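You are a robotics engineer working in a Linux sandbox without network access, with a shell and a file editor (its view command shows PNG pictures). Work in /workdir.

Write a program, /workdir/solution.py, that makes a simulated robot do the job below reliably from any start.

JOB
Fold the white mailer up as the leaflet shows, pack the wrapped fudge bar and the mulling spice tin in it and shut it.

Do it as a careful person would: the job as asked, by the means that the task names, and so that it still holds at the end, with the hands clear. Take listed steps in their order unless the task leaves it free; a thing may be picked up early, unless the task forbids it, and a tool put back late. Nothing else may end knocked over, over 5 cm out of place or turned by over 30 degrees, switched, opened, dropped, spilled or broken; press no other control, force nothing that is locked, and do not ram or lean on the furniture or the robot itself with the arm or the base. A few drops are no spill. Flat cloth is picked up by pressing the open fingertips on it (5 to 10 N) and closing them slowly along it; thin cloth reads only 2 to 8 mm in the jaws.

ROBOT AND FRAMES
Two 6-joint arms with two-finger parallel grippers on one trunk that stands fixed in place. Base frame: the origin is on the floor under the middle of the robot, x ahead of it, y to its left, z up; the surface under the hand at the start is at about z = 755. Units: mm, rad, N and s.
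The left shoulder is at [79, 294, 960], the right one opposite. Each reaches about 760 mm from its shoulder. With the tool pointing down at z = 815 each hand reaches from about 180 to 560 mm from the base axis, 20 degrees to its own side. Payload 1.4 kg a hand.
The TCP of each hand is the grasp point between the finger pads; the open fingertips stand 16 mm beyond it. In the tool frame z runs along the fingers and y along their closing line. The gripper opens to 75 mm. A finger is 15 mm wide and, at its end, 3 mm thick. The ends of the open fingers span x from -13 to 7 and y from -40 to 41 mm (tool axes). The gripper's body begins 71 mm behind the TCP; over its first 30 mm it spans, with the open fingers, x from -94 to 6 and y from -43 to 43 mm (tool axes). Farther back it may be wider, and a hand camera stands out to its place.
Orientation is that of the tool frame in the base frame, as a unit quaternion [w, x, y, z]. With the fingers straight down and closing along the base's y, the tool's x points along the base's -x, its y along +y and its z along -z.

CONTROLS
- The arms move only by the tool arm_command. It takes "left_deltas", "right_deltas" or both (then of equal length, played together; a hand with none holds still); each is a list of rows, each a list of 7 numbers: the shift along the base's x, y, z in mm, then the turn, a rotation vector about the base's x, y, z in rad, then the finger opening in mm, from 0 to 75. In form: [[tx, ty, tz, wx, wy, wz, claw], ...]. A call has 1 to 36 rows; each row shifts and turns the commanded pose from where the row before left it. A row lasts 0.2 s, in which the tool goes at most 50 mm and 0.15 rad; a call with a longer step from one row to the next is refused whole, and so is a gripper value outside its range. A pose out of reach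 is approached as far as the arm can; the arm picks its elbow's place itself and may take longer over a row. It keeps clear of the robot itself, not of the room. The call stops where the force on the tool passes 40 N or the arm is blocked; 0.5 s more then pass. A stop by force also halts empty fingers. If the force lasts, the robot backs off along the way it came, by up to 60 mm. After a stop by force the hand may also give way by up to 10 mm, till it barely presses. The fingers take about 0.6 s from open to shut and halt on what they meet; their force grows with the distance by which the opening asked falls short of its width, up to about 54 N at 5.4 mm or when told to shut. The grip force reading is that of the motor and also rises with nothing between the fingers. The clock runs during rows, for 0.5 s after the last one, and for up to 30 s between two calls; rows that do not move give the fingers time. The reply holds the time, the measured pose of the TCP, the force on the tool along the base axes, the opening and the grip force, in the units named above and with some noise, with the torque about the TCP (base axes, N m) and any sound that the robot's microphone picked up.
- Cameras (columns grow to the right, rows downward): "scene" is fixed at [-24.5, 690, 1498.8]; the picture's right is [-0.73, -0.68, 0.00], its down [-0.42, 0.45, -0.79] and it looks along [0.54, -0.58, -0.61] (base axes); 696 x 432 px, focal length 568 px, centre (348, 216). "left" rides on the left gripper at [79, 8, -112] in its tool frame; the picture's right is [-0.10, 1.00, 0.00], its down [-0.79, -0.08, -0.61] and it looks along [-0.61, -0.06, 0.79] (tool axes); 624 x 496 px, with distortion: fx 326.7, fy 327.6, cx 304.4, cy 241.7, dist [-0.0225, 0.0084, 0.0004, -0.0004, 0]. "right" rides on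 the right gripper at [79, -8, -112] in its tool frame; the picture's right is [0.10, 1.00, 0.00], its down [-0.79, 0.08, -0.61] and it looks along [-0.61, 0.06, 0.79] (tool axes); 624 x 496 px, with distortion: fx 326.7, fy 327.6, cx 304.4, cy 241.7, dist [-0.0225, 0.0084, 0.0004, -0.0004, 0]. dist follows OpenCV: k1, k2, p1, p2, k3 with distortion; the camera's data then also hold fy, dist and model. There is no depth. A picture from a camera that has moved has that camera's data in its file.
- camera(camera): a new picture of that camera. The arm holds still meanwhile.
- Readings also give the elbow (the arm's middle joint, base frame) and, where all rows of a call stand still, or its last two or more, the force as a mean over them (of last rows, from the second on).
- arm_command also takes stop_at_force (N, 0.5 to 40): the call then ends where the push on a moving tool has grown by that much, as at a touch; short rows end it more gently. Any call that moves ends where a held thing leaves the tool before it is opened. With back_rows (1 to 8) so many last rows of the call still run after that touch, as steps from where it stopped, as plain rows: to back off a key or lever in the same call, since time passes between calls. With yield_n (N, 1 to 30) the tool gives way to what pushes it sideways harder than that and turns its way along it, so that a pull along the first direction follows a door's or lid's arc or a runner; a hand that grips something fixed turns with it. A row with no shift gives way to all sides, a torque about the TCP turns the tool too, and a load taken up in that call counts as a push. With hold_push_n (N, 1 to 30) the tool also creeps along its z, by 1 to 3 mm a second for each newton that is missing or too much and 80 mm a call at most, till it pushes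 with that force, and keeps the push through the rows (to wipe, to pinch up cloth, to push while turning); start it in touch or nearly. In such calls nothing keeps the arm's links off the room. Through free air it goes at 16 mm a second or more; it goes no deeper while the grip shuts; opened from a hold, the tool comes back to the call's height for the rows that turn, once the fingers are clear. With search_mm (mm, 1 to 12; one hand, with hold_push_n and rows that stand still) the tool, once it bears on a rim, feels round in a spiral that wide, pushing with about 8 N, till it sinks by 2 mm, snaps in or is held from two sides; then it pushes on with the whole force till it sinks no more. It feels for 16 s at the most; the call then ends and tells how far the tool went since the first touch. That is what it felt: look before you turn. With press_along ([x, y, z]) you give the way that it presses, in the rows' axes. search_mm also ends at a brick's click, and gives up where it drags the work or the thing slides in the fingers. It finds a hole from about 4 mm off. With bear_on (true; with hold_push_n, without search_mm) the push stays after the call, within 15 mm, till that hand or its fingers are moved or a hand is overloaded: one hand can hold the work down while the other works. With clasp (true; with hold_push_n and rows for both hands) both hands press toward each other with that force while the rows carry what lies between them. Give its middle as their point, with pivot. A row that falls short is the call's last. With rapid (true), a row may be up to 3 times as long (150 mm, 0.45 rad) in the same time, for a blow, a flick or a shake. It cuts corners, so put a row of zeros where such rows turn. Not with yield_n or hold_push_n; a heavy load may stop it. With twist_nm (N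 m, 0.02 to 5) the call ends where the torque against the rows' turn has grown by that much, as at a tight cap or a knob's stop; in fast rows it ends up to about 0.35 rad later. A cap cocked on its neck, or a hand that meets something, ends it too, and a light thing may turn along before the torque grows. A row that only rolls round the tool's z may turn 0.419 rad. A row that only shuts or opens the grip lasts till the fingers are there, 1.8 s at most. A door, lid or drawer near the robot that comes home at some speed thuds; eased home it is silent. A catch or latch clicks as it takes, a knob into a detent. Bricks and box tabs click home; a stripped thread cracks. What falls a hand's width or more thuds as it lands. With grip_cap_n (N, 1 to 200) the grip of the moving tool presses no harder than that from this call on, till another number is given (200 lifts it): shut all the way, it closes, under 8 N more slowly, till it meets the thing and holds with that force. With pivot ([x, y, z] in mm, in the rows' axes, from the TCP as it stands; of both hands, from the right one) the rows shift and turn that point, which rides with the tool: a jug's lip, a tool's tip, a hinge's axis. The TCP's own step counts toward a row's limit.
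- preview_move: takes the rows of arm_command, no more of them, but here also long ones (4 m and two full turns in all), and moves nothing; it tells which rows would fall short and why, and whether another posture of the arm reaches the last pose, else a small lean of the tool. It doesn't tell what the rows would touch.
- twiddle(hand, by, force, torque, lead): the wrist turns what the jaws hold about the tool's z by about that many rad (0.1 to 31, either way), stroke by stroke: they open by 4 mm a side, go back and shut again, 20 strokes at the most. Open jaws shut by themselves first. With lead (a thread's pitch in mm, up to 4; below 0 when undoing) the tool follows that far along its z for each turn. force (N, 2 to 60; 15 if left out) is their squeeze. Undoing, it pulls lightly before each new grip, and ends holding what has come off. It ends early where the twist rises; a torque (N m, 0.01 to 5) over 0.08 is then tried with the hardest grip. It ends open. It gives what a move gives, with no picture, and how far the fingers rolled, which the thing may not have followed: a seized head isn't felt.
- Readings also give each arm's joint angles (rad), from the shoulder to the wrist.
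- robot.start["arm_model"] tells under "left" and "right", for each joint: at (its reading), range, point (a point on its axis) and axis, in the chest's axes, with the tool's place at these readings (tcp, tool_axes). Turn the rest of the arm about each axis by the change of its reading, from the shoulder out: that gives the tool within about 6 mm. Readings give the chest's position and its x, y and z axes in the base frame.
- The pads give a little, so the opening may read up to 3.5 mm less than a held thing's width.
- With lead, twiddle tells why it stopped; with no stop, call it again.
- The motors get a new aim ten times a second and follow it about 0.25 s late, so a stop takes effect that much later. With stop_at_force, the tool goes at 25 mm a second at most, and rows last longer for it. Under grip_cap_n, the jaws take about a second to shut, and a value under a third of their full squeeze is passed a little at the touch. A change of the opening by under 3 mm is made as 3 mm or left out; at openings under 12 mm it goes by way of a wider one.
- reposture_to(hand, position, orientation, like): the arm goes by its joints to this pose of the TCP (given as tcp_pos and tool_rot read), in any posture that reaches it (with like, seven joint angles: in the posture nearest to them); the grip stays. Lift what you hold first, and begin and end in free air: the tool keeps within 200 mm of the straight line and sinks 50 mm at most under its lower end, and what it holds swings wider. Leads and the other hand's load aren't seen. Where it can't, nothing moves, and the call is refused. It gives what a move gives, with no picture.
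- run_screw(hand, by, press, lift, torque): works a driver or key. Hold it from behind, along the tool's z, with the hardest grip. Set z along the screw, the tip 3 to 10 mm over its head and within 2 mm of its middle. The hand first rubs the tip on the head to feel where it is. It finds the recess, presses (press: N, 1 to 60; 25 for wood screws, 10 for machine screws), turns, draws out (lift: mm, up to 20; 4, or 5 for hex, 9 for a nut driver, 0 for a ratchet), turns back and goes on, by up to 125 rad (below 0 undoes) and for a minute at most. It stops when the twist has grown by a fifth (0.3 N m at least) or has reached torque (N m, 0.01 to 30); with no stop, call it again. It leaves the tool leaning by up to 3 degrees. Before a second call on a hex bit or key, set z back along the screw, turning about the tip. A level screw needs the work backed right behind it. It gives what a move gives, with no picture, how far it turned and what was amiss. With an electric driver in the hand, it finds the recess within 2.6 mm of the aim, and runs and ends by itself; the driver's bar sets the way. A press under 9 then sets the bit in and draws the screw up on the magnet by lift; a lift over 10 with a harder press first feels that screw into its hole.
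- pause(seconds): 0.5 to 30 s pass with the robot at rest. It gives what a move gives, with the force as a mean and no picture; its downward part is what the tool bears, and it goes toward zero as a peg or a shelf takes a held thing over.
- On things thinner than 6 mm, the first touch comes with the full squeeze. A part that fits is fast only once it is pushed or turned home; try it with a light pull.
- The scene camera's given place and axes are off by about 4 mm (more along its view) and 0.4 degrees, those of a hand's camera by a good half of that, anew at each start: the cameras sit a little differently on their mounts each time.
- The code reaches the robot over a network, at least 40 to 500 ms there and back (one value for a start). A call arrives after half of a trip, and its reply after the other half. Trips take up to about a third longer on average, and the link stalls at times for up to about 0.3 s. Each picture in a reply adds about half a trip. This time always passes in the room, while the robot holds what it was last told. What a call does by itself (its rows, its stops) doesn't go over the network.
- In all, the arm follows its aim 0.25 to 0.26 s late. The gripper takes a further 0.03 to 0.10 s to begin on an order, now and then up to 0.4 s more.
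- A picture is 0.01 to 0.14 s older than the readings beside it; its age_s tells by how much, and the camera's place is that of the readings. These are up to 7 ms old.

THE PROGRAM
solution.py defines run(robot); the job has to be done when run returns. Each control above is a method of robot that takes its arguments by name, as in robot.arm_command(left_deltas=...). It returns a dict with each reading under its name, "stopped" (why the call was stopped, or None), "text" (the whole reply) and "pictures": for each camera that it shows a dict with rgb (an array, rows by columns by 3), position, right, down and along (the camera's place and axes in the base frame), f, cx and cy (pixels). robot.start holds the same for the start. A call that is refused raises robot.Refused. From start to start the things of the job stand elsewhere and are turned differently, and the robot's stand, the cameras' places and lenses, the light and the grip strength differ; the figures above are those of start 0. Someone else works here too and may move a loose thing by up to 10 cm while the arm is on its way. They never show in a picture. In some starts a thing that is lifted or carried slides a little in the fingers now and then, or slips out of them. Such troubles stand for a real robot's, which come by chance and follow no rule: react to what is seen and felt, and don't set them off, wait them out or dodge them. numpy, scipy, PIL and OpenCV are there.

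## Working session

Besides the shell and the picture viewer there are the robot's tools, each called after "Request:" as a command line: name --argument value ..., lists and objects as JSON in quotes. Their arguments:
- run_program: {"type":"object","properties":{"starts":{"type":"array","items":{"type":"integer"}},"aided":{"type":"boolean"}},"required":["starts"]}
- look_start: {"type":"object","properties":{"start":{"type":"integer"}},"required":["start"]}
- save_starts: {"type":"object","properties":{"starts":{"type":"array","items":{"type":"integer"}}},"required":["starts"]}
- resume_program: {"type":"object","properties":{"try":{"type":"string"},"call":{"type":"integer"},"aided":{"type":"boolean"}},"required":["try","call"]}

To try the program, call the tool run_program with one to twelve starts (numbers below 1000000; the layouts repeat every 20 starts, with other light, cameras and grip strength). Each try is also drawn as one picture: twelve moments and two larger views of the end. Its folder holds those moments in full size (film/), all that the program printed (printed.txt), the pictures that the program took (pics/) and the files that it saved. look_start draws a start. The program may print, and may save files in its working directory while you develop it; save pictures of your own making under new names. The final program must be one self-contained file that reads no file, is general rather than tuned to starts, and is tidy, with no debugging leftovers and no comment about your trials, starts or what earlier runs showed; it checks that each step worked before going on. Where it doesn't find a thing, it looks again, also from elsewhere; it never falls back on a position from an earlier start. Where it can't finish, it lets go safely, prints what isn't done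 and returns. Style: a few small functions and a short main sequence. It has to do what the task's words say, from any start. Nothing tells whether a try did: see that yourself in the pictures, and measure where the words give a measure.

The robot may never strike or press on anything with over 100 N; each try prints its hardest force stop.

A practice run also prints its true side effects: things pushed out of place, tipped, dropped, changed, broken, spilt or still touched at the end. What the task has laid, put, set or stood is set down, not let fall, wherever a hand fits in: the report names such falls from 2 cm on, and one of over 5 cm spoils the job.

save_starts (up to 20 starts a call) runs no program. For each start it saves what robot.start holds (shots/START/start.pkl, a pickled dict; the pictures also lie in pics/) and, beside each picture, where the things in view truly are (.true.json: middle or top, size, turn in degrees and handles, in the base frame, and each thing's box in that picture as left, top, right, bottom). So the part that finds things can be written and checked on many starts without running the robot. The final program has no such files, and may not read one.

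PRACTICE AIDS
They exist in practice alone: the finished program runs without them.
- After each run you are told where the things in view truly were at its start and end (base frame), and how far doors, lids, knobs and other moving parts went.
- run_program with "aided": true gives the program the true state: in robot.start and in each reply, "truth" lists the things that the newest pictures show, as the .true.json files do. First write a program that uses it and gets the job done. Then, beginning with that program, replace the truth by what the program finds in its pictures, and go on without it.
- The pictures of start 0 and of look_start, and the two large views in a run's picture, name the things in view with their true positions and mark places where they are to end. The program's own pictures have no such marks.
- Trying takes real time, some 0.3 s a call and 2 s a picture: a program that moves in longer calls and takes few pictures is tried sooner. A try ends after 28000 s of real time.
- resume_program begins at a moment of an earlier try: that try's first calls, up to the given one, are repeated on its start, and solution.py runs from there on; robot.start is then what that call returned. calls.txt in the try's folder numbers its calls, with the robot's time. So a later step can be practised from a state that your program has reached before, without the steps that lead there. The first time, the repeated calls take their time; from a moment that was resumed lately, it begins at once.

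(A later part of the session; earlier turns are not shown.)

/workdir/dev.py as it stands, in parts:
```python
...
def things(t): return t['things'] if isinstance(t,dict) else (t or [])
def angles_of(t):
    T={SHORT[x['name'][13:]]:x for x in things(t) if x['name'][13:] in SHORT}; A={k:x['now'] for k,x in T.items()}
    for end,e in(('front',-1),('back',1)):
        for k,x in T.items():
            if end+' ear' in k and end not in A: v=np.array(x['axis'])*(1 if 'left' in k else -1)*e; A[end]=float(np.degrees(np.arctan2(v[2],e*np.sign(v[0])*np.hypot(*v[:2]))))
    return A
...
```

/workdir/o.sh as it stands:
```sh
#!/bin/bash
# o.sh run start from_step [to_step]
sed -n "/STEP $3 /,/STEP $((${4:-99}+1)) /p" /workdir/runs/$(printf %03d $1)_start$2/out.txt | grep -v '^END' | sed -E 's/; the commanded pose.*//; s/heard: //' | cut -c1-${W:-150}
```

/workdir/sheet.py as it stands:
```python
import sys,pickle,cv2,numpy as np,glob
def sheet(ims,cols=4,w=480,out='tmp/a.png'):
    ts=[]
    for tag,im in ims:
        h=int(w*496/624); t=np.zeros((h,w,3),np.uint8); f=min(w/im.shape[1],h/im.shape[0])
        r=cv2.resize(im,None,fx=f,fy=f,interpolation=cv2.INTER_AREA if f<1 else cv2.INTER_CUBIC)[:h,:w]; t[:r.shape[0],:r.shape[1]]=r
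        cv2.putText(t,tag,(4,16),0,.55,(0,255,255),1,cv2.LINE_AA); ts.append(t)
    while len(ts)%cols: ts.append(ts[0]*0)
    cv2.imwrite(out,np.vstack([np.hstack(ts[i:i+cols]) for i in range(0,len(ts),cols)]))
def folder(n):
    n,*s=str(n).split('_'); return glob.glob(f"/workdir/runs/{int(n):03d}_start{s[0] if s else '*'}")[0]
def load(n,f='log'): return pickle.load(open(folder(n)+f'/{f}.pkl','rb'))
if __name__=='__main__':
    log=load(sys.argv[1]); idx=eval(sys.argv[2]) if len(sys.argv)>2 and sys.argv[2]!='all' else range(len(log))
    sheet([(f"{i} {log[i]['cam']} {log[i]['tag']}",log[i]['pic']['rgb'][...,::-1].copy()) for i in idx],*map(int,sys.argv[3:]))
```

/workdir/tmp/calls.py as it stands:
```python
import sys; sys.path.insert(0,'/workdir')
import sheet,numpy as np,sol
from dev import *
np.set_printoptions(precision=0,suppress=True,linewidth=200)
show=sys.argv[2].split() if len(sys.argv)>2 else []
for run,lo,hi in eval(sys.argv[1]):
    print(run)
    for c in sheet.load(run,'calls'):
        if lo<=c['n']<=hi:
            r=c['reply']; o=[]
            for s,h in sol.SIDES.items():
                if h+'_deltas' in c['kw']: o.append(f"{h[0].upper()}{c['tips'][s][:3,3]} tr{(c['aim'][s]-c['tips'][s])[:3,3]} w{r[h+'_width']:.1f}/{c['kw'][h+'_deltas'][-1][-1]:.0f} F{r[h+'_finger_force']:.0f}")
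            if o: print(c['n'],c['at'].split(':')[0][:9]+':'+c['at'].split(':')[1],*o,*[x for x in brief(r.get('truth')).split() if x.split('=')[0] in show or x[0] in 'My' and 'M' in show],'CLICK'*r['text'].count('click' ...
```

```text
truly, parts that move: white mailer left inner wall turns from 90 (shut) to 0 (open) degrees: 0 at the start, 0 to 108.5 on the way, 95.2 at the end; white mailer left wall top turns from 90 (shut) to 0 (open) degrees: 0 at the start, -0.1 to 98 on the way, 84.1 at the end; white mailer right outer wall turns from 90 (shut) to 0 (open) degrees: -0 at the start, -1.8 to 90.4 on the way, 89.6 at the end; white mailer left outer wall turns from 90 (shut) to 0 (open) degrees: -0 at the start, -0 to 90.4 on the way, 89.6 at the end; white mailer right front ear turns from 90 (shut) to 0 (open) degrees: -0 at the start, -27.8 to 156.2 on the way, 89.7 at the end; white mailer right wall top turns from 90 (shut) to 0 (open) degrees: 0 at the start, -1 to 93 on the way, 82 at the end; white mailer front wall turns from 90 (shut) to 0 (open) degrees: 0 at the start, 0 to 148.5 on the way, 89.2 at the end; white mailer left front ear turns from 90 (shut) to 0 (open) degrees: -0 at the start, -27.8 to 151.4 on the way, 89.5 at the end
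all done

start 128: the program ran to its end; ended at 1029 s after 503 calls; force stops 1, the hardest at 40 N; side effects: none; picture: runs/066_start128/film.png
truly, at the start (base frame, mm): white mailer middle [275.0, 30.0, 756.0], turned -90.0 degrees; wrapped fudge bar middle [434.0, 368.0, 764.0], turned 168.0 degrees; white mailer inside top [279.0, 30.0, 758.0], turned -90.0 degrees; mulling spice tin middle [404.0, -239.0, 764.0], turned -93.0 degrees; white mailer right wall top middle [275.0, -123.0, 756.0], turned to 0.0 degrees (shut 90.0, open 0.0); white mailer right inner wall middle [275.0, -156.0, 756.0], turned to 0.0 degrees (shut 90.0, open 0.0); white mailer right outer wall middle [275.0, -89.0, 756.0], turned to -0.0 degrees (shut 90.0, open 0.0); white mailer right back ear middle [358.0, -79.0, 756.0], turned to 0.0 degrees (shut 90.0, open 0.0); white mailer left outer wall middle [275.0, 149.0, 756.0], turned to -0.0 degrees (shut 90.0, open 0.0); white mailer left wall top middle [275.0, 183.0, 756.0], turned to 0.0 degrees (shut 90.0, open 0.0); white mailer left inner wall middle [275.0, 216.0, 756.0], turned to 0.0 degrees (shut 90.0, open 0.0); white mailer left back ear middle [358.0, 139.0, 756.0], turned to 0.0 degrees (shut 90.0, open 0.0); white mailer right front ear middle [192.0, -79.0, 756.0], turned to -0.0 degrees (shut 90.0, open 0.0); white mailer right lid wing middle [443.0, -69.0, 756.0], turned to 0.0 degrees (shut 90.0, open 0.0); white mailer left front ear middle [192.0, 139.0, 756.0], turned to -0.0 degrees (shut 90.0, open 0.0); white mailer back wall middle [360.0, 30.0, 756.0], turned to -0.0 degrees (shut 90.0, open 0.0)
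truly, at the end (base frame, mm): white mailer middle [381.0, 8.0, 756.0], turned -86.0 degrees; white mailer left wall top middle [375.0, 93.0, 818.0], turned to 83.0 degrees (shut 90.0, open 0.0); white mailer right wall top middle [388.0, -77.0, 818.0], turned to 80.8 degrees (shut 90.0, open 0.0); white mailer left lid wing middle [377.0, 85.0, 793.0], turned to 91.3 degrees (shut 90.0, open 0.0); white mailer left outer wall middle [375.0, 97.0, 787.0], turned to 89.6 degrees (shut 90.0, open 0.0); white mailer left inner wall middle [375.0, 89.0, 788.0], turned to 96.3 degrees (shut 90.0, open 0.0); white mailer right lid wing middle [388.0, -68.0, 793.0], turned to 90.2 degrees (shut 90.0, open 0.0); white mailer right outer wall middle [388.0, -80.0, 787.0], turned to 89.6 degrees (shut 90.0, open 0.0); white mailer right inner wall middle [387.0, -73.0, 789.0], turned to 98.4 degrees (shut 90.0, open 0.0); white mailer lid middle [382.0, 8.0, 815.0], turned to 91.1 degrees (shut 90.0, open 0.0); white mailer back wall middle [435.0, 12.0, 787.0], turned to 91.2 degrees (shut 90.0, open 0.0); white mailer tuck flap middle [330.0, 5.0, 786.0], turned to 88.5 degrees (shut 90.0, open 0.0); white mailer front wall middle [327.0, 4.0, 787.0], turned to 89.2 degrees (shut 90.0, open 0.0); leaflet middle [719.0, 245.0, 888.0], turned -93.0 degrees
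truly, parts that move: white mailer right wall top turns from 90 (shut) to 0 (open) degrees: 0 at the start, -0.8 to 87.8 on the way, 80.8 at the end; white mailer right inner wall turns from 90 (shut) to 0 (open) degrees: 0 at the start, 0 to 105.1 on the way, 98.4 at the end; white mailer right outer wall turns from 90 (shut) to 0 (open) degrees: -0 at the start, -0.1 to 90.2 on the way, 89.6 at the end; white mailer right back ear turns from 90 (shut) to 0 (open) degrees: 0 at the start, -28.5 to 154.8 on the way, 89.5 at the end; white mailer left outer wall turns from 90 (shut) to 0 (open) degrees: -0 at the start, -0 to 89.9 on the way, 89.6 at the end; white mailer left wall top turns from 90 (shut) to 0 (open) degrees: 0 at the start, -0.2 to 97.9 on the way, 83 at the end; white mailer left inner wall turns from 90 (shut) to 0 (open) degrees: 0 at the start, 0 to 109.7 on the way, 96.3 at the end; white mailer left back ear turns from 90 (shut) to 0 (open) degrees: 0 at the start, -28.5 to 158.2 on the way, 89.5 at the end
all done

start 132: the program ran to its end; ended at 1119 s after 548 calls; force stops 0; side effects: none; picture: runs/066_start132/film.png
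truly, at the start (base frame, mm): white mailer middle [375.0, 130.0, 756.0], turned -90.0 degrees; wrapped fudge bar middle [466.0, 458.0, 764.0], turned 141.0 degrees; white mailer inside top [379.0, 130.0, 758.0], turned -90.0 degrees; mulling spice tin middle [513.0, -240.0, 764.0], turned -71.0 degrees; white mailer left wall top middle [375.0, 283.0, 756.0], turned to 0.0 degrees (shut 90.0, open 0.0); white mailer left outer wall middle [375.0, 249.0, 756.0], turned to -0.0 degrees (shut 90.0, open 0.0); white mailer left inner wall middle [375.0, 316.0, 756.0], turned to 0.0 degrees (shut 90.0, open 0.0); white mailer left front ear middle [292.0, 239.0, 756.0], turned to -0.0 degrees (shut 90.0, open 0.0); white mailer left back ear middle [458.0, 239.0, 756.0], turned to 0.0 degrees (shut 90.0, open 0.0); white mailer front wall middle [291.0, 130.0, 756.0], turned to 0.0 degrees (shut 90.0, open 0.0); white mailer back wall middle [460.0, 130.0, 756.0], turned to -0.0 degrees (shut 90.0, open 0.0); white mailer left lid wing middle [543.0, 229.0, 756.0], turned to 0.0 degrees (shut 90.0, open 0.0); white mailer lid middle [542.0, 130.0, 756.0], turned to -0.0 degrees (shut 90.0, open 0.0); white mailer right front ear middle [292.0, 21.0, 756.0], turned to -0.0 degrees (shut 90.0, open 0.0); white mailer right outer wall middle [375.0, 11.0, 756.0], turned to -0.0 degrees (shut 90.0, open 0.0); white mailer right back ear middle [458.0, 21.0, 756.0], turned to 0.0 degrees (shut 90.0, open 0.0)
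truly, at the end (base frame, mm): white mailer middle [322.0, 150.0, 756.0], turned -88.0 degrees; wrapped fudge bar middle [320.0, 183.0, 767.0], turned -178.0 degrees; white mailer inside top [326.0, 151.0, 758.0], turned -88.0 degrees; mulling spice tin middle [329.0, 115.0, 767.0], turned 1.0 degrees; white mailer tuck flap middle [352.0, 151.0, 926.0], turned to 82.8 degrees (shut 90.0, open 0.0); white mailer lid middle [378.0, 152.0, 870.0], turned to -0.9 degrees (shut 90.0, open 0.0); white mailer right lid wing middle [357.0, 75.0, 871.0], turned to 91.0 degrees (shut 90.0, open 0.0); white mailer left lid wing middle [353.0, 228.0, 871.0], turned to 91.1 degrees (shut 90.0, open 0.0); white mailer right wall top middle [324.0, 65.0, 818.0], turned to 83.9 degrees (shut 90.0, open 0.0); white mailer left wall top middle [319.0, 236.0, 818.0], turned to 82.6 degrees (shut 90.0, open 0.0); white mailer back wall middle [376.0, 152.0, 787.0], turned to 89.6 degrees (shut 90.0, open 0.0); white mailer right inner wall middle [324.0, 69.0, 788.0], turned to 95.4 degrees (shut 90.0, open 0.0); white mailer left inner wall middle [320.0, 232.0, 788.0], turned to 96.6 degrees (shut 90.0, open 0.0); white mailer right back ear middle [355.0, 66.0, 786.0], turned to 89.5 degrees (shut 90.0, open 0.0); white mailer front wall middle [268.0, 149.0, 787.0], turned to 89.7 degrees (shut 90.0, open 0.0); white mailer right outer wall middle [325.0, 62.0, 787.0], turned to 89.6 degrees (shut 90.0, open 0.0)
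truly, parts that move: white mailer left wall top turns from 90 (shut) to 0 (open) degrees: 0 at the start, -0.1 to 91.5 on the way, 82.6 at the end; white mailer left outer wall turns from 90 (shut) to 0 (open) degrees: -0 at the start, -0 to 90.2 on the way, 89.6 at the end; white mailer left inner wall turns from 90 (shut) to 0 (open) degrees: 0 at the start, 0 to 108.5 on the way, 96.6 at the end; white mailer left front ear turns from 90 (shut) to 0 (open) degrees: -0 at the start, -28.1 to 157.1 on the way, 89.5 at the end; white mailer left back ear turns from 90 (shut) to 0 (open) degrees: 0 at the start, -32.3 to 149.8 on the way, 89.5 at the end; white mailer front wall turns from 90 (shut) to 0 (open) degrees: 0 at the start, 0 to 148.7 on the way, 89.7 at the end; white mailer back wall turns from 90 (shut) to 0 (open) degrees: -0 at the start, -0.2 to 149.4 on the way, 89.6 at the end; white mailer left lid wing turns from 90 (shut) to 0 (open) degrees: 0 at the start, -12.5 to 155.9 on the way, 91.1 at the end
FAILED 15 shut the lid

start 134: the program ran to its end; ended at 946 s after 422 calls; force stops 0; side effects: none; picture: runs/066_start134/film.png
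truly, at the start (base frame, mm): white mailer middle [425.0, 130.0, 756.0], turned -90.0 degrees; wrapped fudge bar middle [508.0, 504.0, 764.0], turned -93.0 degrees; white mailer inside top [429.0, 130.0, 758.0], turned -90.0 degrees; mulling spice tin middle [576.0, -230.0, 764.0], turned -88.0 degrees; white mailer left inner wall middle [425.0, 316.0, 756.0], turned to 0.0 degrees (shut 90.0, open 0.0); white mailer left front ear middle [342.0, 239.0, 756.0], turned to -0.0 degrees (shut 90.0, open 0.0); white mailer left wall top middle [425.0, 283.0, 756.0], turned to 0.0 degrees (shut 90.0, open 0.0); white mailer left outer wall middle [425.0, 249.0, 756.0], turned to -0.0 degrees (shut 90.0, open 0.0); white mailer right inner wall middle [425.0, -56.0, 756.0], turned to 0.0 degrees (shut 90.0, open 0.0); white mailer left back ear middle [508.0, 239.0, 756.0], turned to 0.0 degrees (shut 90.0, open 0.0); white mailer front wall middle [341.0, 130.0, 756.0], turned to 0.0 degrees (shut 90.0, open 0.0)
truly, at the end (base frame, mm): white mailer middle [393.0, -4.0, 756.0], turned -91.0 degrees; wrapped fudge bar middle [396.0, 28.0, 767.0], turned -180.0 degrees; white mailer inside top [397.0, -4.0, 758.0], turned -91.0 degrees; mulling spice tin middle [576.0, -230.0, 764.0], turned -88.0 degrees; white mailer left lid wing middle [452.0, 94.0, 870.0], turned to -2.8 degrees (shut 90.0, open 0.0); white mailer right lid wing middle [448.0, -104.0, 870.0], turned to -1.2 degrees (shut 90.0, open 0.0); white mailer left wall top middle [394.0, 81.0, 818.0], turned to 82.3 degrees (shut 90.0, open 0.0); white mailer right wall top middle [392.0, -89.0, 818.0], turned to 82.6 degrees (shut 90.0, open 0.0); white mailer tuck flap middle [451.0, -5.0, 949.0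], turned to 0.2 degrees (shut 90.0, open 0.0); white mailer left outer wall middle [395.0, 84.0, 787.0], turned to 89.6 degrees (shut 90.0, open 0.0); white mailer left inner wall middle [394.0, 77.0, 788.0], turned to 97.0 degrees (shut 90.0, open 0.0); white mailer left front ear middle [364.0, 81.0, 786.0], turned to 89.5 degrees (shut 90.0, open 0.0); white mailer right outer wall middle [392.0, -93.0, 787.0], turned to 89.6 degrees (shut 90.0, open 0.0); white mailer lid middle [449.0, -5.0, 870.0], turned to -0.5 degrees (shut 90.0, open 0.0); white mailer right inner wall middle [392.0, -86.0, 788.0], turned to 96.6 degrees (shut 90.0, open 0.0); white mailer left back ear middle [425.0, 80.0, 786.0], turned to 89.5 degrees (shut 90.0, open 0.0)
truly, parts that move: white mailer left inner wall turns from 90 (shut) to 0 (open) degrees: 0 at the start, 0 to 109.2 on the way, 97 at the end; white mailer left front ear turns from 90 (shut) to 0 (open) degrees: -0 at the start, -26.6 to 151.2 on the way, 89.5 at the end; white mailer left wall top turns from 90 (shut) to 0 (open) degrees: 0 at the start, -0.2 to 98 on the way, 82.3 at the end; white mailer left outer wall turns from 90 (shut) to 0 (open) degrees: -0 at the start, -0 to 90.3 on the way, 89.6 at the end; white mailer right inner wall turns from 90 (shut) to 0 (open) degrees: 0 at the start, 0 to 111.2 on the way, 96.6 at the end; white mailer left back ear turns from 90 (shut) to 0 (open) degrees: 0 at the start, -37.7 to 147.3 on the way, 89.5 at the end; white mailer front wall turns from 90 (shut) to 0 (open) degrees: 0 at the start, 0 to 147.8 on the way, 89.2 at the end; white mailer right wall top turns from 90 (shut) to 0 (open) degrees: 0 at the start, -0.7 to 98 on the way, 82.6 at the end
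FAILED 11 pack the spice tin

start 135: the program ran to its end; ended at 554 s after 261 calls; force stops 0; side effects: none; picture: runs/066_start135/film.png
truly, at the start (base frame, mm): white mailer middle [275.0, 80.0, 756.0], turned -90.0 degrees; wrapped fudge bar middle [384.0, 406.0, 764.0], turned -44.0 degrees; white mailer inside top [279.0, 80.0, 758.0], turned -90.0 degrees; mulling spice tin middle [430.0, -225.0, 764.0], turned 97.0 degrees; white mailer right outer wall middle [275.0, -39.0, 756.0], turned to -0.0 degrees (shut 90.0, open 0.0); white mailer right wall top middle [275.0, -73.0, 756.0], turned to 0.0 degrees (shut 90.0, open 0.0); white mailer right inner wall middle [275.0, -106.0, 756.0], turned to 0.0 degrees (shut 90.0, open 0.0); white mailer right back ear middle [358.0, -29.0, 756.0], turned to 0.0 degrees (shut 90.0, open 0.0); white mailer right front ear middle [192.0, -29.0, 756.0], turned to -0.0 degrees (shut 90.0, open 0.0); white mailer back wall middle [360.0, 80.0, 756.0], turned to -0.0 degrees (shut 90.0, open 0.0); white mailer front wall middle [191.0, 80.0, 756.0], turned to 0.0 degrees (shut 90.0, open 0.0); white mailer left outer wall middle [275.0, 199.0, 756.0], turned to -0.0 degrees (shut 90.0, open 0.0); white mailer right lid wing middle [443.0, -19.0, 756.0], turned to 0.0 degrees (shut 90.0, open 0.0); white mailer left wall top middle [275.0, 233.0, 756.0], turned to 0.0 degrees (shut 90.0, open 0.0); white mailer left back ear middle [358.0, 189.0, 756.0], turned to 0.0 degrees (shut 90.0, open 0.0); white mailer left inner wall middle [275.0, 266.0, 756.0], turned to 0.0 degrees (shut 90.0, open 0.0)
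truly, at the end (base frame, mm): white mailer middle [333.0, -18.0, 757.0], turned -72.0 degrees; wrapped fudge bar middle [384.0, 406.0, 764.0], turned -44.0 degrees; white mailer inside top [337.0, -17.0, 758.0], turned -72.0 degrees; mulling spice tin middle [429.0, -356.0, 764.0], turned 97.0 degrees; white mailer left inner wall middle [275.0, 158.0, 757.0], turned to 0.3 degrees (shut 90.0, open 0.0); white mailer right inner wall middle [392.0, -195.0, 756.0], turned to 0.5 degrees (shut 90.0, open 0.0); white mailer right front ear middle [309.0, -140.0, 785.0], turned to -12.8 degrees (shut 90.0, open 0.0); white mailer left front ear middle [241.0, 65.0, 785.0], turned to -12.8 degrees (shut 90.0, open 0.0); white mailer left lid wing middle [425.0, 115.0, 842.0], turned to 24.8 degrees (shut 90.0, open 0.0); white mailer left wall top middle [285.0, 127.0, 757.0], turned to 0.0 degrees (shut 90.0, open 0.0); white mailer right wall top middle [381.0, -163.0, 757.0], turned to -0.6 degrees (shut 90.0, open 0.0); white mailer left outer wall middle [296.0, 95.0, 757.0], turned to 0.0 degrees (shut 90.0, open 0.0); white mailer right lid wing middle [493.0, -70.0, 836.0], turned to 0.1 degrees (shut 90.0, open 0.0); white mailer left back ear middle [370.0, 108.0, 777.0], turned to 1.3 degrees (shut 90.0, open 0.0); white mailer right outer wall middle [371.0, -131.0, 757.0], turned to 0.0 degrees (shut 90.0, open 0.0); white mailer right back ear middle [439.0, -98.0, 776.0], turned to -1.4 degrees (shut 90.0, open 0.0)
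truly, parts that move: white mailer right outer wall turns from 90 (shut) to 0 (open) degrees: -0 at the start, -3 to 1.4 on the way, 0 at the end; white mailer right wall top turns from 90 (shut) to 0 (open) degrees: 0 at the start, -0.9 to 0.8 on the way, -0.6 at the end; white mailer right inner wall turns from 90 (shut) to 0 (open) degrees: 0 at the start, 0 to 1.5 on the way, 0.5 at the end; white mailer right back ear turns from 90 (shut) to 0 (open) degrees: 0 at the start, -1.5 to 0 on the way, -1.4 at the end; white mailer right front ear turns from 90 (shut) to 0 (open) degrees: -0 at the start, -28.7 to 0.2 on the way, -12.8 at the end; white mailer back wall turns from 90 (shut) to 0 (open) degrees: -0 at the start, -0.1 to 90 on the way, 43.8 at the end; white mailer front wall turns from 90 (shut) to 0 (open) degrees: 0 at the start, 0 to 148.8 on the way, 86.7 at the end; white mailer left outer wall turns from 90 (shut) to 0 (open) degrees: -0 at the start, -0 to 0.8 on the way, 0 at the end
FAILED 5 fold the back wall up

start 136: the program ran to its end; ended at 547 s after 261 calls; force stops 0; side effects: none; picture: runs/066_start136/film.png
truly, at the start (base frame, mm): white mailer middle [375.0, 80.0, 756.0], turned -90.0 degrees; wrapped fudge bar middle [478.0, 421.0, 764.0], turned -139.0 degrees; white mailer inside top [379.0, 80.0, 758.0], turned -90.0 degrees; mulling spice tin middle [537.0, -223.0, 764.0], turned 114.0 degrees; white mailer left front ear middle [292.0, 189.0, 756.0], turned to -0.0 degrees (shut 90.0, open 0.0); white mailer front wall middle [291.0, 80.0, 756.0], turned to 0.0 degrees (shut 90.0, open 0.0); white mailer left outer wall middle [375.0, 199.0, 756.0], turned to -0.0 degrees (shut 90.0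, open 0.0); white mailer left wall top middle [375.0, 233.0, 756.0], turned to 0.0 degrees (shut 90.0, open 0.0); white mailer left inner wall middle [375.0, 266.0, 756.0], turned to 0.0 degrees (shut 90.0, open 0.0); white mailer left back ear middle [458.0, 189.0, 756.0], turned to 0.0 degrees (shut 90.0, open 0.0); white mailer back wall middle [460.0, 80.0, 756.0], turned to -0.0 degrees (shut 90.0, open 0.0); white mailer right front ear middle [292.0, -29.0, 756.0], turned to -0.0 degrees (shut 90.0, open 0.0); white mailer right outer wall middle [375.0, -39.0, 756.0], turned to -0.0 degrees (shut 90.0, open 0.0); white mailer right wall top middle [375.0, -73.0, 756.0], turned to 0.0 degrees (shut 90.0, open 0.0); white mailer left lid wing middle [543.0, 179.0, 756.0], turned to 0.0 degrees (shut 90.0, open 0.0); white mailer right back ear middle [458.0, -29.0, 756.0], turned to 0.0 degrees (shut 90.0, open 0.0)
truly, at the end (base frame, mm): white mailer middle [361.0, 19.0, 756.0], turned -79.0 degrees; wrapped fudge bar middle [478.0, 421.0, 764.0], turned -139.0 degrees; white mailer inside top [365.0, 20.0, 758.0], turned -79.0 degrees; mulling spice tin middle [536.0, -352.0, 764.0], turned 114.0 degrees; white mailer right lid wing middle [469.0, -61.0, 864.0], turned to 0.2 degrees (shut 90.0, open 0.0); white mailer left lid wing middle [432.0, 134.0, 864.0], turned to -1.9 degrees (shut 90.0, open 0.0); white mailer right inner wall middle [396.0, -163.0, 757.0], turned to 0.4 degrees (shut 90.0, open 0.0); white mailer left inner wall middle [326.0, 202.0, 757.0], turned to -0.0 degrees (shut 90.0, open 0.0); white mailer right wall top middle [390.0, -131.0, 757.0], turned to -0.5 degrees (shut 90.0, open 0.0); white mailer left wall top middle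 [332.0, 169.0, 757.0], turned to -0.0 degrees (shut 90.0, open 0.0); white mailer left back ear middle [385.0, 111.0, 792.0], turned to 89.0 degrees (shut 90.0, open 0.0); white mailer right back ear middle [448.0, -74.0, 783.0], turned to -11.9 degrees (shut 90.0, open 0.0); white mailer right outer wall middle [384.0, -97.0, 757.0], turned to 0.2 degrees (shut 90.0, open 0.0); white mailer left outer wall middle [338.0, 136.0, 757.0], turned to 0.1 degrees (shut 90.0, open 0.0); white mailer right front ear middle [302.0, -103.0, 767.0], turned to 0.8 degrees (shut 90.0, open 0.0); white mailer left front ear middle [260.0, 111.0, 767.0], turned to 0.1 degrees (shut 90.0, open 0.0)
truly, parts that move: white mailer left front ear turns from 90 (shut) to 0 (open) degrees: -0 at the start, -0 to 0.2 on the way, 0.1 at the end; white mailer front wall turns from 90 (shut) to 0 (open) degrees: 0 at the start, 0 to 42.7 on the way, 20.1 at the end; white mailer left outer wall turns from 90 (shut) to 0 (open) degrees: -0 at the start, -0.2 to 0.3 on the way, 0.1 at the end; white mailer left wall top turns from 90 (shut) to 0 (open) degrees: 0 at the start, -0.2 to 0 on the way, -0 at the end; white mailer left inner wall turns from 90 (shut) to 0 (open) degrees: 0 at the start, 0 to 0.2 on the way, -0 at the end; white mailer left back ear turns from 90 (shut) to 0 (open) degrees: 0 at the start, -27.5 to 150.2 on the way, 89 at the end; white mailer back wall turns from 90 (shut) to 0 (open) degrees: -0 at the start, -0.1 to 147.8 on the way, 71.5 at the end; white mailer right front ear turns from 90 (shut) to 0 (open) degrees: -0 at the start, -0 to 1 on the way, 0.8 at the end
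FAILED 6 fold the left ears in

start 138: the program ran to its end; ended at 463 s after 213 calls; force stops 0; side effects: none; picture: runs/066_start138/film.png
truly, at the start (base frame, mm): white mailer middle [275.0, -70.0, 756.0], turned -90.0 degrees; wrapped fudge bar middle [369.0, 288.0, 764.0], turned 62.0 degrees; white mailer inside top [279.0, -70.0, 758.0], turned -90.0 degrees; mulling spice tin middle [405.0, -413.0, 764.0], turned -88.0 degrees; white mailer left outer wall middle [275.0, 49.0, 756.0], turned to -0.0 degrees (shut 90.0, open 0.0); white mailer left wall top middle [275.0, 83.0, 756.0], turned to 0.0 degrees (shut 90.0, open 0.0); white mailer right wall top middle [275.0, -223.0, 756.0], turned to 0.0 degrees (shut 90.0, open 0.0); white mailer right inner wall middle [275.0, -256.0, 756.0], turned to 0.0 degrees (shut 90.0, open 0.0); white mailer right outer wall middle [275.0, -189.0, 756.0], turned to -0.0 degrees (shut 90.0, open 0.0); white mailer right back ear middle [358.0, -179.0, 756.0], turned to 0.0 degrees (shut 90.0, open 0.0); white mailer left inner wall middle [275.0, 116.0, 756.0], turned to 0.0 degrees (shut 90.0, open 0.0); white mailer left front ear middle [192.0, 39.0, 756.0], turned to -0.0 degrees (shut 90.0, open 0.0); white mailer left back ear middle [358.0, 39.0, 756.0], turned to 0.0 degrees (shut 90.0, open 0.0); white mailer right lid wing middle [443.0, -169.0, 756.0], turned to 0.0 degrees (shut 90.0, open 0.0); white mailer right front ear middle [192.0, -179.0, 756.0], turned to -0.0 degrees (shut 90.0, open 0.0); white mailer front wall middle [191.0, -70.0, 756.0], turned to 0.0 degrees (shut 90.0, open 0.0)
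truly, at the end (base frame, mm): white mailer middle [358.0, -8.0, 757.0], turned -82.0 degrees; wrapped fudge bar middle [366.0, 353.0, 764.0], turned 61.0 degrees; white mailer inside top [362.0, -7.0, 758.0], turned -82.0 degrees; mulling spice tin middle [405.0, -413.0, 764.0], turned -88.0 degrees; white mailer left lid wing middle [409.0, 97.0, 870.0], turned to 25.6 degrees (shut 90.0, open 0.0); white mailer right lid wing middle [446.0, -96.0, 869.0], turned to 0.1 degrees (shut 90.0, open 0.0); white mailer left inner wall middle [332.0, 176.0, 757.0], turned to 0.1 degrees (shut 90.0, open 0.0); white mailer right inner wall middle [385.0, -192.0, 757.0], turned to 0.6 degrees (shut 90.0, open 0.0); white mailer right front ear middle [316.0, -124.0, 785.0], turned to -1.1 degrees (shut 90.0, open 0.0); white mailer left front ear middle [286.0, 92.0, 785.0], turned to -1.1 degrees (shut 90.0, open 0.0); white mailer left wall top middle [337.0, 144.0, 757.0], turned to -0.1 degrees (shut 90.0, open 0.0); white mailer right wall top middle [380.0, -159.0, 757.0], turned to -0.6 degrees (shut 90.0, open 0.0); white mailer left back ear middle [402.0, 108.0, 785.0], turned to -0.1 degrees (shut 90.0, open 0.0); white mailer right back ear middle [433.0, -107.0, 785.0], turned to -1.0 degrees (shut 90.0, open 0.0); white mailer tuck flap middle [446.0, 5.0, 946.0], turned to -1.1 degrees (shut 90.0, open 0.0); white mailer left outer wall middle [342.0, 110.0, 757.0], turned to 0.0 degrees (shut 90.0, open 0.0)
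truly, parts that move: white mailer left outer wall turns from 90 (shut) to 0 (open) degrees: -0 at the start, -0.1 to 0.4 on the way, 0 at the end; white mailer left wall top turns from 90 (shut) to 0 (open) degrees: 0 at the start, -0.1 to 0 on the way, -0.1 at the end; white mailer right wall top turns from 90 (shut) to 0 (open) degrees: 0 at the start, -0.7 to 0.8 on the way, -0.6 at the end; white mailer right inner wall turns from 90 (shut) to 0 (open) degrees: 0 at the start, 0 to 1.3 on the way, 0.6 at the end; white mailer right outer wall turns from 90 (shut) to 0 (open) degrees: -0 at the start, -1.6 to 1.3 on the way, 0 at the end; white mailer right back ear turns from 90 (shut) to 0 (open) degrees: 0 at the start, -4.9 to 0.2 on the way, -1 at the end; white mailer left inner wall turns from 90 (shut) to 0 (open) degrees: 0 at the start, 0 to 0.2 on the way, 0.1 at the end; white mailer left front ear turns from 90 (shut) to 0 (open) degrees: -0 at the start, -10.8 to 0.3 on the way, -1.1 at the end
FAILED 5 fold the back wall up

start 139: the program ran to its end; ended at 1084 s after 579 calls; force stops 0; side effects: none; picture: runs/066_start139/film.png
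truly, at the start (base frame, mm): white mailer middle [325.0, 80.0, 756.0], turned -90.0 degrees; wrapped fudge bar middle [408.0, 457.0, 764.0], turned -164.0 degrees; white mailer inside top [329.0, 80.0, 758.0], turned -90.0 degrees; mulling spice tin middle [486.0, -292.0, 764.0], turned 110.0 degrees; white mailer left wall top middle [325.0, 233.0, 756.0], turned to 0.0 degrees (shut 90.0, open 0.0); white mailer left inner wall middle [325.0, 266.0, 756.0], turned to 0.0 degrees (shut 90.0, open 0.0); white mailer left outer wall middle [325.0, 199.0, 756.0], turned to -0.0 degrees (shut 90.0, open 0.0); white mailer left front ear middle [242.0, 189.0, 756.0], turned to -0.0 degrees (shut 90.0, open 0.0); white mailer left back ear middle [408.0, 189.0, 756.0], turned to 0.0 degrees (shut 90.0, open 0.0); white mailer front wall middle [241.0, 80.0, 756.0], turned to 0.0 degrees (shut 90.0, open 0.0); white mailer back wall middle [410.0, 80.0, 756.0], turned to -0.0 degrees (shut 90.0, open 0.0); white mailer left lid wing middle [493.0, 179.0, 756.0], turned to 0.0 degrees (shut 90.0, open 0.0); white mailer lid middle [492.0, 80.0, 756.0], turned to -0.0 degrees (shut 90.0, open 0.0); white mailer right inner wall middle [325.0, -106.0, 756.0], turned to 0.0 degrees (shut 90.0, open 0.0); white mailer right front ear middle [242.0, -29.0, 756.0], turned to -0.0 degrees (shut 90.0, open 0.0); white mailer right outer wall middle [325.0, -39.0, 756.0], turned to -0.0 degrees (shut 90.0, open 0.0)
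truly, at the end (base frame, mm): white mailer middle [317.0, 127.0, 756.0], turned -90.0 degrees; wrapped fudge bar middle [320.0, 148.0, 767.0], turned 176.0 degrees; white mailer inside top [321.0, 127.0, 758.0], turned -90.0 degrees; mulling spice tin middle [307.0, 82.0, 767.0], turned 172.0 degrees; white mailer tuck flap middle [328.0, 127.0, 910.0], turned to 103.3 degrees (shut 90.0, open 0.0); white mailer lid middle [362.0, 127.0, 869.0], turned to 10.3 degrees (shut 90.0, open 0.0); white mailer left lid wing middle [339.0, 204.0, 866.0], turned to 91.8 degrees (shut 90.0, open 0.0); white mailer right lid wing middle [340.0, 50.0, 866.0], turned to 88.5 degrees (shut 90.0, open 0.0); white mailer left wall top middle [316.0, 212.0, 818.0], turned to 81.4 degrees (shut 90.0, open 0.0); white mailer back wall middle [371.0, 128.0, 787.0], turned to 89.8 degrees (shut 90.0, open 0.0); white mailer left inner wall middle [316.0, 209.0, 789.0], turned to 97.8 degrees (shut 90.0, open 0.0); white mailer right wall top middle [317.0, 42.0, 818.0], turned to 81.2 degrees (shut 90.0, open 0.0); white mailer left outer wall middle [316.0, 216.0, 787.0], turned to 89.6 degrees (shut 90.0, open 0.0); white mailer left front ear middle [285.0, 212.0, 786.0], turned to 89.5 degrees (shut 90.0, open 0.0); white mailer front wall middle [262.0, 127.0, 787.0], turned to 89.5 degrees (shut 90.0, open 0.0); white mailer right inner wall middle [317.0, 46.0, 789.0], turned to 98.1 degrees (shut 90.0, open 0.0)
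truly, parts that move: white mailer left wall top turns from 90 (shut) to 0 (open) degrees: 0 at the start, -0.1 to 90.2 on the way, 81.4 at the end; white mailer left inner wall turns from 90 (shut) to 0 (open) degrees: 0 at the start, 0 to 109.3 on the way, 97.8 at the end; white mailer left outer wall turns from 90 (shut) to 0 (open) degrees: -0 at the start, -0 to 90.2 on the way, 89.6 at the end; white mailer left front ear turns from 90 (shut) to 0 (open) degrees: -0 at the start, -29.6 to 160.1 on the way, 89.5 at the end; white mailer left back ear turns from 90 (shut) to 0 (open) degrees: 0 at the start, -30.8 to 147.9 on the way, 89.5 at the end; white mailer front wall turns from 90 (shut) to 0 (open) degrees: 0 at the start, 0 to 149 on the way, 89.5 at the end; white mailer back wall turns from 90 (shut) to 0 (open) degrees: -0 at the start, -0.1 to 149.1 on the way, 89.8 at the end; white mailer left lid wing turns from 90 (shut) to 0 (open) degrees: 0 at the start, -12.9 to 156.9 on the way, 91.8 at the end
FAILED 15 shut the lid

start 113: the program ran to its end; ended at 764 s after 348 calls; force stops 1, the hardest at 40 N; side effects: none; picture: runs/066_start113/film.png
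truly, at the start (base frame, mm): white mailer middle [425.0, 30.0, 756.0], turned -90.0 degrees; wrapped fudge bar middle [556.0, 348.0, 764.0], turned -9.0 degrees; white mailer inside top [429.0, 30.0, 758.0], turned -90.0 degrees; mulling spice tin middle [565.0, -311.0, 764.0], turned -96.0 degrees; white mailer left inner wall middle [425.0, 216.0, 756.0], turned to 0.0 degrees (shut 90.0, open 0.0); white mailer right inner wall middle [425.0, -156.0, 756.0], turned to 0.0 degrees (shut 90.0, open 0.0); white mailer left wall top middle [425.0, 183.0, 756.0], turned to 0.0 degrees (shut 90.0, open 0.0); white mailer left front ear middle [342.0, 139.0, 756.0], turned to -0.0 degrees (shut 90.0, open 0.0); white mailer right wall top middle [425.0, -123.0, 756.0], turned to 0.0 degrees (shut 90.0, open 0.0); white mailer right front ear middle [342.0, -79.0, 756.0], turned to -0.0 degrees (shut 90.0, open 0.0); white mailer left outer wall middle [425.0, 149.0, 756.0], turned to -0.0 degrees (shut 90.0, open 0.0)
truly, at the end (base frame, mm): white mailer middle [332.0, -26.0, 757.0], turned -70.0 degrees; wrapped fudge bar middle [556.0, 348.0, 764.0], turned -9.0 degrees; white mailer inside top [336.0, -25.0, 758.0], turned -70.0 degrees; mulling spice tin middle [565.0, -311.0, 764.0], turned -96.0 degrees; white mailer left inner wall middle [267.0, 148.0, 757.0], turned to 0.1 degrees (shut 90.0, open 0.0); white mailer left front ear middle [238.0, 55.0, 785.0], turned to -3.8 degrees (shut 90.0, open 0.0); white mailer left lid wing middle [418.0, 109.0, 844.0], turned to 26.4 degrees (shut 90.0, open 0.0); white mailer right inner wall middle [397.0, -201.0, 756.0], turned to 0.5 degrees (shut 90.0, open 0.0); white mailer right front ear middle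 [314.0, -149.0, 785.0], turned to -4.4 degrees (shut 90.0, open 0.0); white mailer left wall top middle [279.0, 117.0, 757.0], turned to -0.1 degrees (shut 90.0, open 0.0); white mailer right wall top middle [385.0, -169.0, 757.0], turned to -0.6 degrees (shut 90.0, open 0.0); white mailer right lid wing middle [492.0, -72.0, 837.0], turned to 0.2 degrees (shut 90.0, open 0.0); white mailer left outer wall middle [290.0, 86.0, 757.0], turned to 0.0 degrees (shut 90.0, open 0.0); white mailer left back ear middle [364.0, 102.0, 777.0], turned to 1.3 degrees (shut 90.0, open 0.0); white mailer right outer wall middle [373.0, -138.0, 757.0], turned to 0.1 degrees (shut 90.0, open 0.0); white mailer right back ear middle [440.0, -102.0, 777.0], turned to -1.4 degrees (shut 90.0, open 0.0)
truly, parts that move: white mailer left inner wall turns from 90 (shut) to 0 (open) degrees: 0 at the start, 0 to 0.3 on the way, 0.1 at the end; white mailer right inner wall turns from 90 (shut) to 0 (open) degrees: 0 at the start, 0 to 1.7 on the way, 0.5 at the end; white mailer left wall top turns from 90 (shut) to 0 (open) degrees: 0 at the start, -0.2 to 0 on the way, -0.1 at the end; white mailer left front ear turns from 90 (shut) to 0 (open) degrees: -0 at the start, -16.2 to 0.1 on the way, -3.8 at the end; white mailer right wall top turns from 90 (shut) to 0 (open) degrees: 0 at the start, -1.1 to 0.8 on the way, -0.6 at the end; white mailer right front ear turns from 90 (shut) to 0 (open) degrees: -0 at the start, -16.2 to 0.1 on the way, -4.4 at the end; white mailer left outer wall turns from 90 (shut) to 0 (open) degrees: -0 at the start, -0 to 0.5 on the way, 0 at the end; white mailer right outer wall turns from 90 (shut) to 0 (open) degrees: -0 at the start, -1.9 to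 1.8 on the way, 0.1 at the end
FAILED 5 fold the back wall up

start 105: the program ran to its end; ended at 957 s after 429 calls; force stops 0; side effects: none; picture: runs/066_start105/film.png
truly, at the start (base frame, mm): white mailer middle [375.0, 130.0, 756.0], turned -90.0 degrees; wrapped fudge bar middle [511.0, 474.0, 764.0], turned -93.0 degrees; white mailer inside top [379.0, 130.0, 758.0], turned -90.0 degrees; mulling spice tin middle [544.0, -192.0, 764.0], turned -44.0 degrees; white mailer left inner wall middle [375.0, 316.0, 756.0], turned to 0.0 degrees (shut 90.0, open 0.0); white mailer left wall top middle [375.0, 283.0, 756.0], turned to 0.0 degrees (shut 90.0, open 0.0); white mailer left front ear middle [292.0, 239.0, 756.0], turned to -0.0 degrees (shut 90.0, open 0.0); white mailer left outer wall middle [375.0, 249.0, 756.0], turned to -0.0 degrees (shut 90.0, open 0.0); white mailer right inner wall middle [375.0, -56.0, 756.0], turned to 0.0 degrees (shut 90.0, open 0.0); white mailer right wall top middle [375.0, -23.0, 756.0], turned to 0.0 degrees (shut 90.0, open 0.0); white mailer left back ear middle [458.0, 239.0, 756.0], turned to 0.0 degrees (shut 90.0, open 0.0)
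truly, at the end (base frame, mm): white mailer middle [371.0, 2.0, 756.0], turned -85.0 degrees; wrapped fudge bar middle [371.0, 35.0, 767.0], turned -174.0 degrees; white mailer inside top [375.0, 3.0, 758.0], turned -85.0 degrees; mulling spice tin middle [374.0, -27.0, 767.0], turned 4.0 degrees; white mailer left lid wing middle [415.0, 106.0, 870.0], turned to -2.8 degrees (shut 90.0, open 0.0); white mailer right lid wing middle [433.0, -92.0, 870.0], turned to -0.9 degrees (shut 90.0, open 0.0); white mailer tuck flap middle [401.0, 5.0, 940.0], turned to 48.2 degrees (shut 90.0, open 0.0); white mailer left wall top middle [363.0, 87.0, 818.0], turned to 84.5 degrees (shut 90.0, open 0.0); white mailer right wall top middle [379.0, -83.0, 818.0], turned to 84.1 degrees (shut 90.0, open 0.0); white mailer left outer wall middle [362.0, 90.0, 787.0], turned to 89.6 degrees (shut 90.0, open 0.0); white mailer lid middle [423.0, 7.0, 870.0], turned to 1.0 degrees (shut 90.0, open 0.0); white mailer left inner wall middle [363.0, 83.0, 788.0], turned to 94.8 degrees (shut 90.0, open 0.0); white mailer right outer wall middle [379.0, -86.0, 787.0], turned to 89.6 degrees (shut 90.0, open 0.0); white mailer left front ear middle [332.0, 84.0, 786.0], turned to 89.5 degrees (shut 90.0, open 0.0); white mailer right inner wall middle [378.0, -79.0, 788.0], turned to 95.2 degrees (shut 90.0, open 0.0); white mailer right front ear middle [348.0, -85.0, 786.0], turned to 89.5 degrees (shut 90.0, open 0.0)
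truly, parts that move: white mailer left inner wall turns from 90 (shut) to 0 (open) degrees: 0 at the start, 0 to 103.7 on the way, 94.8 at the end; white mailer left wall top turns from 90 (shut) to 0 (open) degrees: 0 at the start, -0.1 to 98.4 on the way, 84.5 at the end; white mailer left front ear turns from 90 (shut) to 0 (open) degrees: -0 at the start, -27.1 to 152.7 on the way, 89.5 at the end; white mailer left outer wall turns from 90 (shut) to 0 (open) degrees: -0 at the start, -0 to 90.3 on the way, 89.6 at the end; white mailer right inner wall turns from 90 (shut) to 0 (open) degrees: 0 at the start, 0 to 103.8 on the way, 95.2 at the end; white mailer right wall top turns from 90 (shut) to 0 (open) degrees: 0 at the start, -0.7 to 98 on the way, 84.1 at the end; white mailer left back ear turns from 90 (shut) to 0 (open) degrees: 0 at the start, -27.8 to 158.4 on the way, 89.5 at the end; white mailer right outer wall turns from 90 (shut) to 0 (open) degrees: -0 at the start, -2.4 to 90.4 on the way, 89.6 at the end
FAILED 12 fold the tuck flap
```

```bash
cd /workdir; cat > tr.sh <<'E'
#!/bin/bash
for f in /workdir/runs/$(printf %03d $1)_*; do echo -n "${f##*start}: "; awk '/^STEP/{s=$2} /^Trouble/{sub(/^Trouble: (the )?/,""); printf "[%s %s] ", s, substr($0,1,44)} /^END/{print $2,$3,$4}' $f/out.txt; done
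E
chmod +x tr.sh; ./tr.sh 66; ./o.sh 66 135 5 5 | cut -c1-120 | head -24
```

```text
105: [9 right side wall does not lock] [12 tuck flap does not stay bent] [12 tuck flap does not stay bent] [12 tuck flap does not stay bent] FAILED 12 fold
113: [3 left wing stays flat] [4 stopped in row 2 (left hand): the force on t] [5 back wall does not stand] [5 back wall does not stand] [5 back wall does not stand] FAILED 5 fold
120: [5 back wall does not stand] [9 right side wall does not lock] [9 stopped in row 2 (right hand): the force on ] [12 tuck flap does not stay bent] [15 mailer is not in sight] [15 mailer is not in sight] [15 mailer is not in sight] FAILED 15 shut
121: [11 spice tin is not where it was seen] all done 465
123: [12 tuck flap does not stay bent] [15 lid does not stay shut] all done 499
128: [4 stopped in row 4 (left hand): the force on t] [5 back wall does not stand] all done 503
132: [12 tuck flap does not stay bent] [12 tuck flap does not stay bent] [14 right wing does not stay in] [15 mailer is not in sight] [15 mailer is not in sight] [15 mailer is not in sight] FAILED 15 shut
134: [10 mailer is not in sight] [10 mailer is not in sight] [11 right hand cannot reach [ 578. -260.  841.]] [11 right hand cannot reach [ 578. -260.  840.]] [11 right hand cannot reach [ 578. -260.  841.]] FAILED 11 pack
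135: [5 stopped in row 17 (left hand): the arm was b] [5 back wall does not stand] [5 back wall does not stand] FAILED 5 fold
136: [4 front wall stays flat] [6 left ears do not stay in] [6 left ears do not stay in] [6 left ears do not stay in] FAILED 6 fold
138: [5 back wall does not stand] [5 mailer is not in sight] [5 mailer is not in sight] FAILED 5 fold
139: [5 back wall does not stand] [6 stopped in row 11 (right hand): the arm was ] [12 tuck flap does not stay bent] [12 tuck flap does not stay bent] [15 mailer is not in sight] [15 mailer is not in sight] [15 mailer is not in sight] FAILED 15 shut
STEP 5 fold the back wall up call 142 t258 real441
 #27 144 fold_back:986 L 0.87 M402,-1,-1 d0,0 err-7,-3,-1 h-0 front=88/88 back=38/39
 #28 147 drag:847 L 0.81 0.82 M402,-3,-1 d1,-3 err-7,-5,-1 h1
 #29 153 drag:847 L 0.82 0.82 M386,0,-1 d4,0 err-6,-5,-1 h1
  STOP 157 push_back_wall:974 stopped in row 17 (left hand): the arm was blocked
Trouble: stopped in row 17 (left hand): the arm was blocked
 #30 165 fold_back:986 L 0.89 M383,1,-1 d-3,1 err-9,-4,-1 h-0 front=88/88 back=38/39
 #31 168 drag:847 L 0.80 0.80 M385,-0,-1 d1,-2 err-7,-5,-1 h1
 #32 181 fold_back:990 L 0.23 0.26 0.82 M317,-24,20 d-68,-25 err-9,-3,-0 h0 front=87/88 back=43/44
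 #33 183 fold_back:990 L 0.84 M318,-25,20 d1,-1 err-8,-4,-0 h0 front=87/88 back=44/44
 #34 186 drag:847 L 0.66 0.67 M320,-27,20 d0,-3 err-6,-6,-0 h1
 #35 192 drag:847 L 0.48 0.68 M389,2,-2 d7,2 err-6,-5,-1 h-0
 #36 205 fold_back:990 L 0.16 0.26 0.81 M321,-22,18 d-67,-25 err-11,-4,-1 h0 front=87/87 back=43/44
 #37 207 fold_back:990 L 0.84 M324,-22,19 d2,-1 err-8,-4,-0 h0 front=87/87 back=43/44
Trouble: the back wall does not stand
 #38 211 fold_back:986 L 0.84 M325,-22,19 d1,0 err-7,-4,-0 h1 front=87/87 back=44/44
 #39 214 drag:847 L 0.67 0.67 M325,-24,19 d-0,-3 err-7,-6,-0 h1
 #40 220 drag:847 L 0.29 0.65 M391,1,-2 d9,1 err-5,-5,-1 h-0
 #41 233 fold_back:990 L 0.21 0.27 0.81 M323,-21,18 d-67,-25 err-10,-3,-0 h-0 front=86/87 back=43/43
 #42 235 fold_back:990 L 0.84 M325,-22,18 d2,-1 err-8,-4,-0 h0 front=87/87 back=44/43
 #43 238 drag:847 L 0.68 0.68 M326,-23,18 d0,-1 err-7,-5,-0 h0
 #44 244 drag:847 L 0.34 0.67 M391,1,-2 d9,1 err-6,-5,-0 h-0
 #45 257 fold_back:990 L 0.23 0.27 0.82 M323,-22,18 d-67,-26 err-10,-4,-0 h0 front=86/86 back=44/44
 #46 259 fold_back:990 L 0.84 M325,-22,18 d2,-0 err-8,-4,-0 h1 front=86/86 back=44/44
```

```bash
cd /workdir && python3 tmp/calls.py "[('66_135',155,157),('66_135',171,178)]" "M lid back" | cut -c1-190; python3 - <<'E'
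import sys; sys.path.insert(0,'/workdir')
import sheet, numpy as np
from dev import *
np.set_printoptions(precision=0,suppress=True,linewidth=200)
for st in (105,113,120,121,123,128,132,134,135,136,138,139):
  o=[]; m0=None
  for c in sheet.load(f'66_{st}','calls'):
    if c['at'] in('push_back_wall:974',) or c['at'].startswith('push:'):
        A=angles_of(c['reply']['truth']); m=[x for x in things(c['reply']['truth']) if x['name']=='white mailer']
        if not m: continue
        m=m[0]
        if c['at'][-1]=='4': m0=m; o.append(f"| x{m['centre'][0]:.0f} z{c['tips'][1][2,3]:.0f}")
        o.append(f"{A.get('back',0):.0f}/{m['centre'][0]-m0['centre'][0]:.0f},{m['yaw']-m0['yaw']:.0f}")
  print(st,*o[:15])
E
```

```text
66_135
155 leaning:802 R[   3. -194.    9.] tr[2. 2. 1.] w75.0/75 F0 M392,5,1 y0 back=39  
156 leaning:803 R[  -3. -198.   -4.] tr[8. 6. 7.] w74.9/75 F0 M392,5,1 y0 back=39  
157 push_back:974 L[110. 178.  43.] tr[  12. -100.  -21.] w0.0/0 F41 M392,6,0 y0 back=39  STOP
66_135
171 leaning:803 R[  -6. -203.   -5.] tr[11. 11.  8.] w74.8/75 F0 M392,5,1 y0 back=39  
172 push_back:974 L[121.  83.  19.] tr[ 1. -5.  3.] w0.0/0 F41 M392,5,3 y0 back=34  
173 push:969 L[-3. 77. 51.] tr[ 4. -7. 11.] w0.0/0 F41 R[  -2. -203.   -3.] tr[ 7. 11.  6.] w74.6/75 F0 M338,-13,1 y16 back=72 lid=-1  
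174 push:969 L[-33.  93.   3.] tr[ 18. -23.  40.] w0.0/0 F42 R[   1. -203.   -2.] tr[ 4. 11.  5.] w74.5/75 F0 M327,-20,1 y20 back=60  
176 push:969 L[88. 72. 77.] tr[ 1. -2.  0.] w0.0/0 F42 R[  -5. -202.   -4.] tr[10. 10.  7.] w74.8/75 F0 M326,-21,3 y20 back=44  
177 push_back:979 L[ 40. 231. 108.] tr[ 0. -1.  2.] w0.0/0 F41 M326,-21,1 y20 back=44  
178 leaning:806 R[  -0. -199.   67.] tr[5. 7. 6.] w75.0/75 F0 M326,-21,1 y20 back=44  
105 | x386 z21 37/0,0 129/-9,2 142/-9,2 87/-10,3
113 | x395 z21 34/0,0 79/-43,13 66/-58,19 46/-60,19 | x398 z19 34/0,0 81/-41,13 65/-58,19 46/-60,19 | x405 z16 33/0,0 78/-46,13 58/-67,21 44/-68,21
120 | x391 z20 34/0,0 92/-34,10 70/-55,17 46/-57,17 | x388 z18 35/0,0 107/-28,8 79/-52,15 52/-54,15 | x388 z17 48/0,0 136/0,0 142/0,0 90/0,0
121 | x384 z20 34/0,0 109/-25,8 136/-35,11 78/-36,12 | x381 z19 74/0,0 137/0,0 143/0,0 90/0,1
123 | x389 z20 37/0,0 96/-14,4 139/-18,5 83/-20,6 | x384 z16 80/0,0 136/0,0 143/0,0 90/-1,0
128 | x394 z17 35/0,0 92/-34,11 71/-55,17 46/-56,18 | x398 z12 42/0,0 96/-31,10 73/-52,17 48/-52,17 | x395 z17 44/0,0 123/-18,5 141/-18,5 88/-18,5
132 | x385 z20 35/0,0 106/-25,7 79/-48,15 50/-49,15 | x386 z18 44/0,0 136/-1,0 142/-1,0 89/-1,0
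134 | x390 z19 35/0,0 108/-22,6 138/-22,7 81/-24,7 | x385 z16 79/0,0 136/0,0 143/0,0 90/0,0
135 | x392 z43 39/0,0 | x392 z19 34/0,0 72/-54,16 60/-65,20 44/-66,20 | x395 z20 36/0,0 77/-46,14 61/-63,20 46/-64,20 | x396 z21 36/0,0 74/-49,14
136 | x382 z20 35/0,0 99/-19,6 141/-19,6 87/-20,6
138 | x391 z16 36/0,0 95/-32,9 74/-52,16 48/-53,17 | x392 z19 38/0,0 106/-27,8 137/-31,9 80/-34,10
139 | x381 z21 34/0,0 95/-32,9 77/-49,15 49/-50,15 | x384 z20 37/0,0 108/-23,7 79/-47,15 51/-48,15 | x383 z13 46/0,0 135/-4,1 142/-4,1 88/-5,1
```

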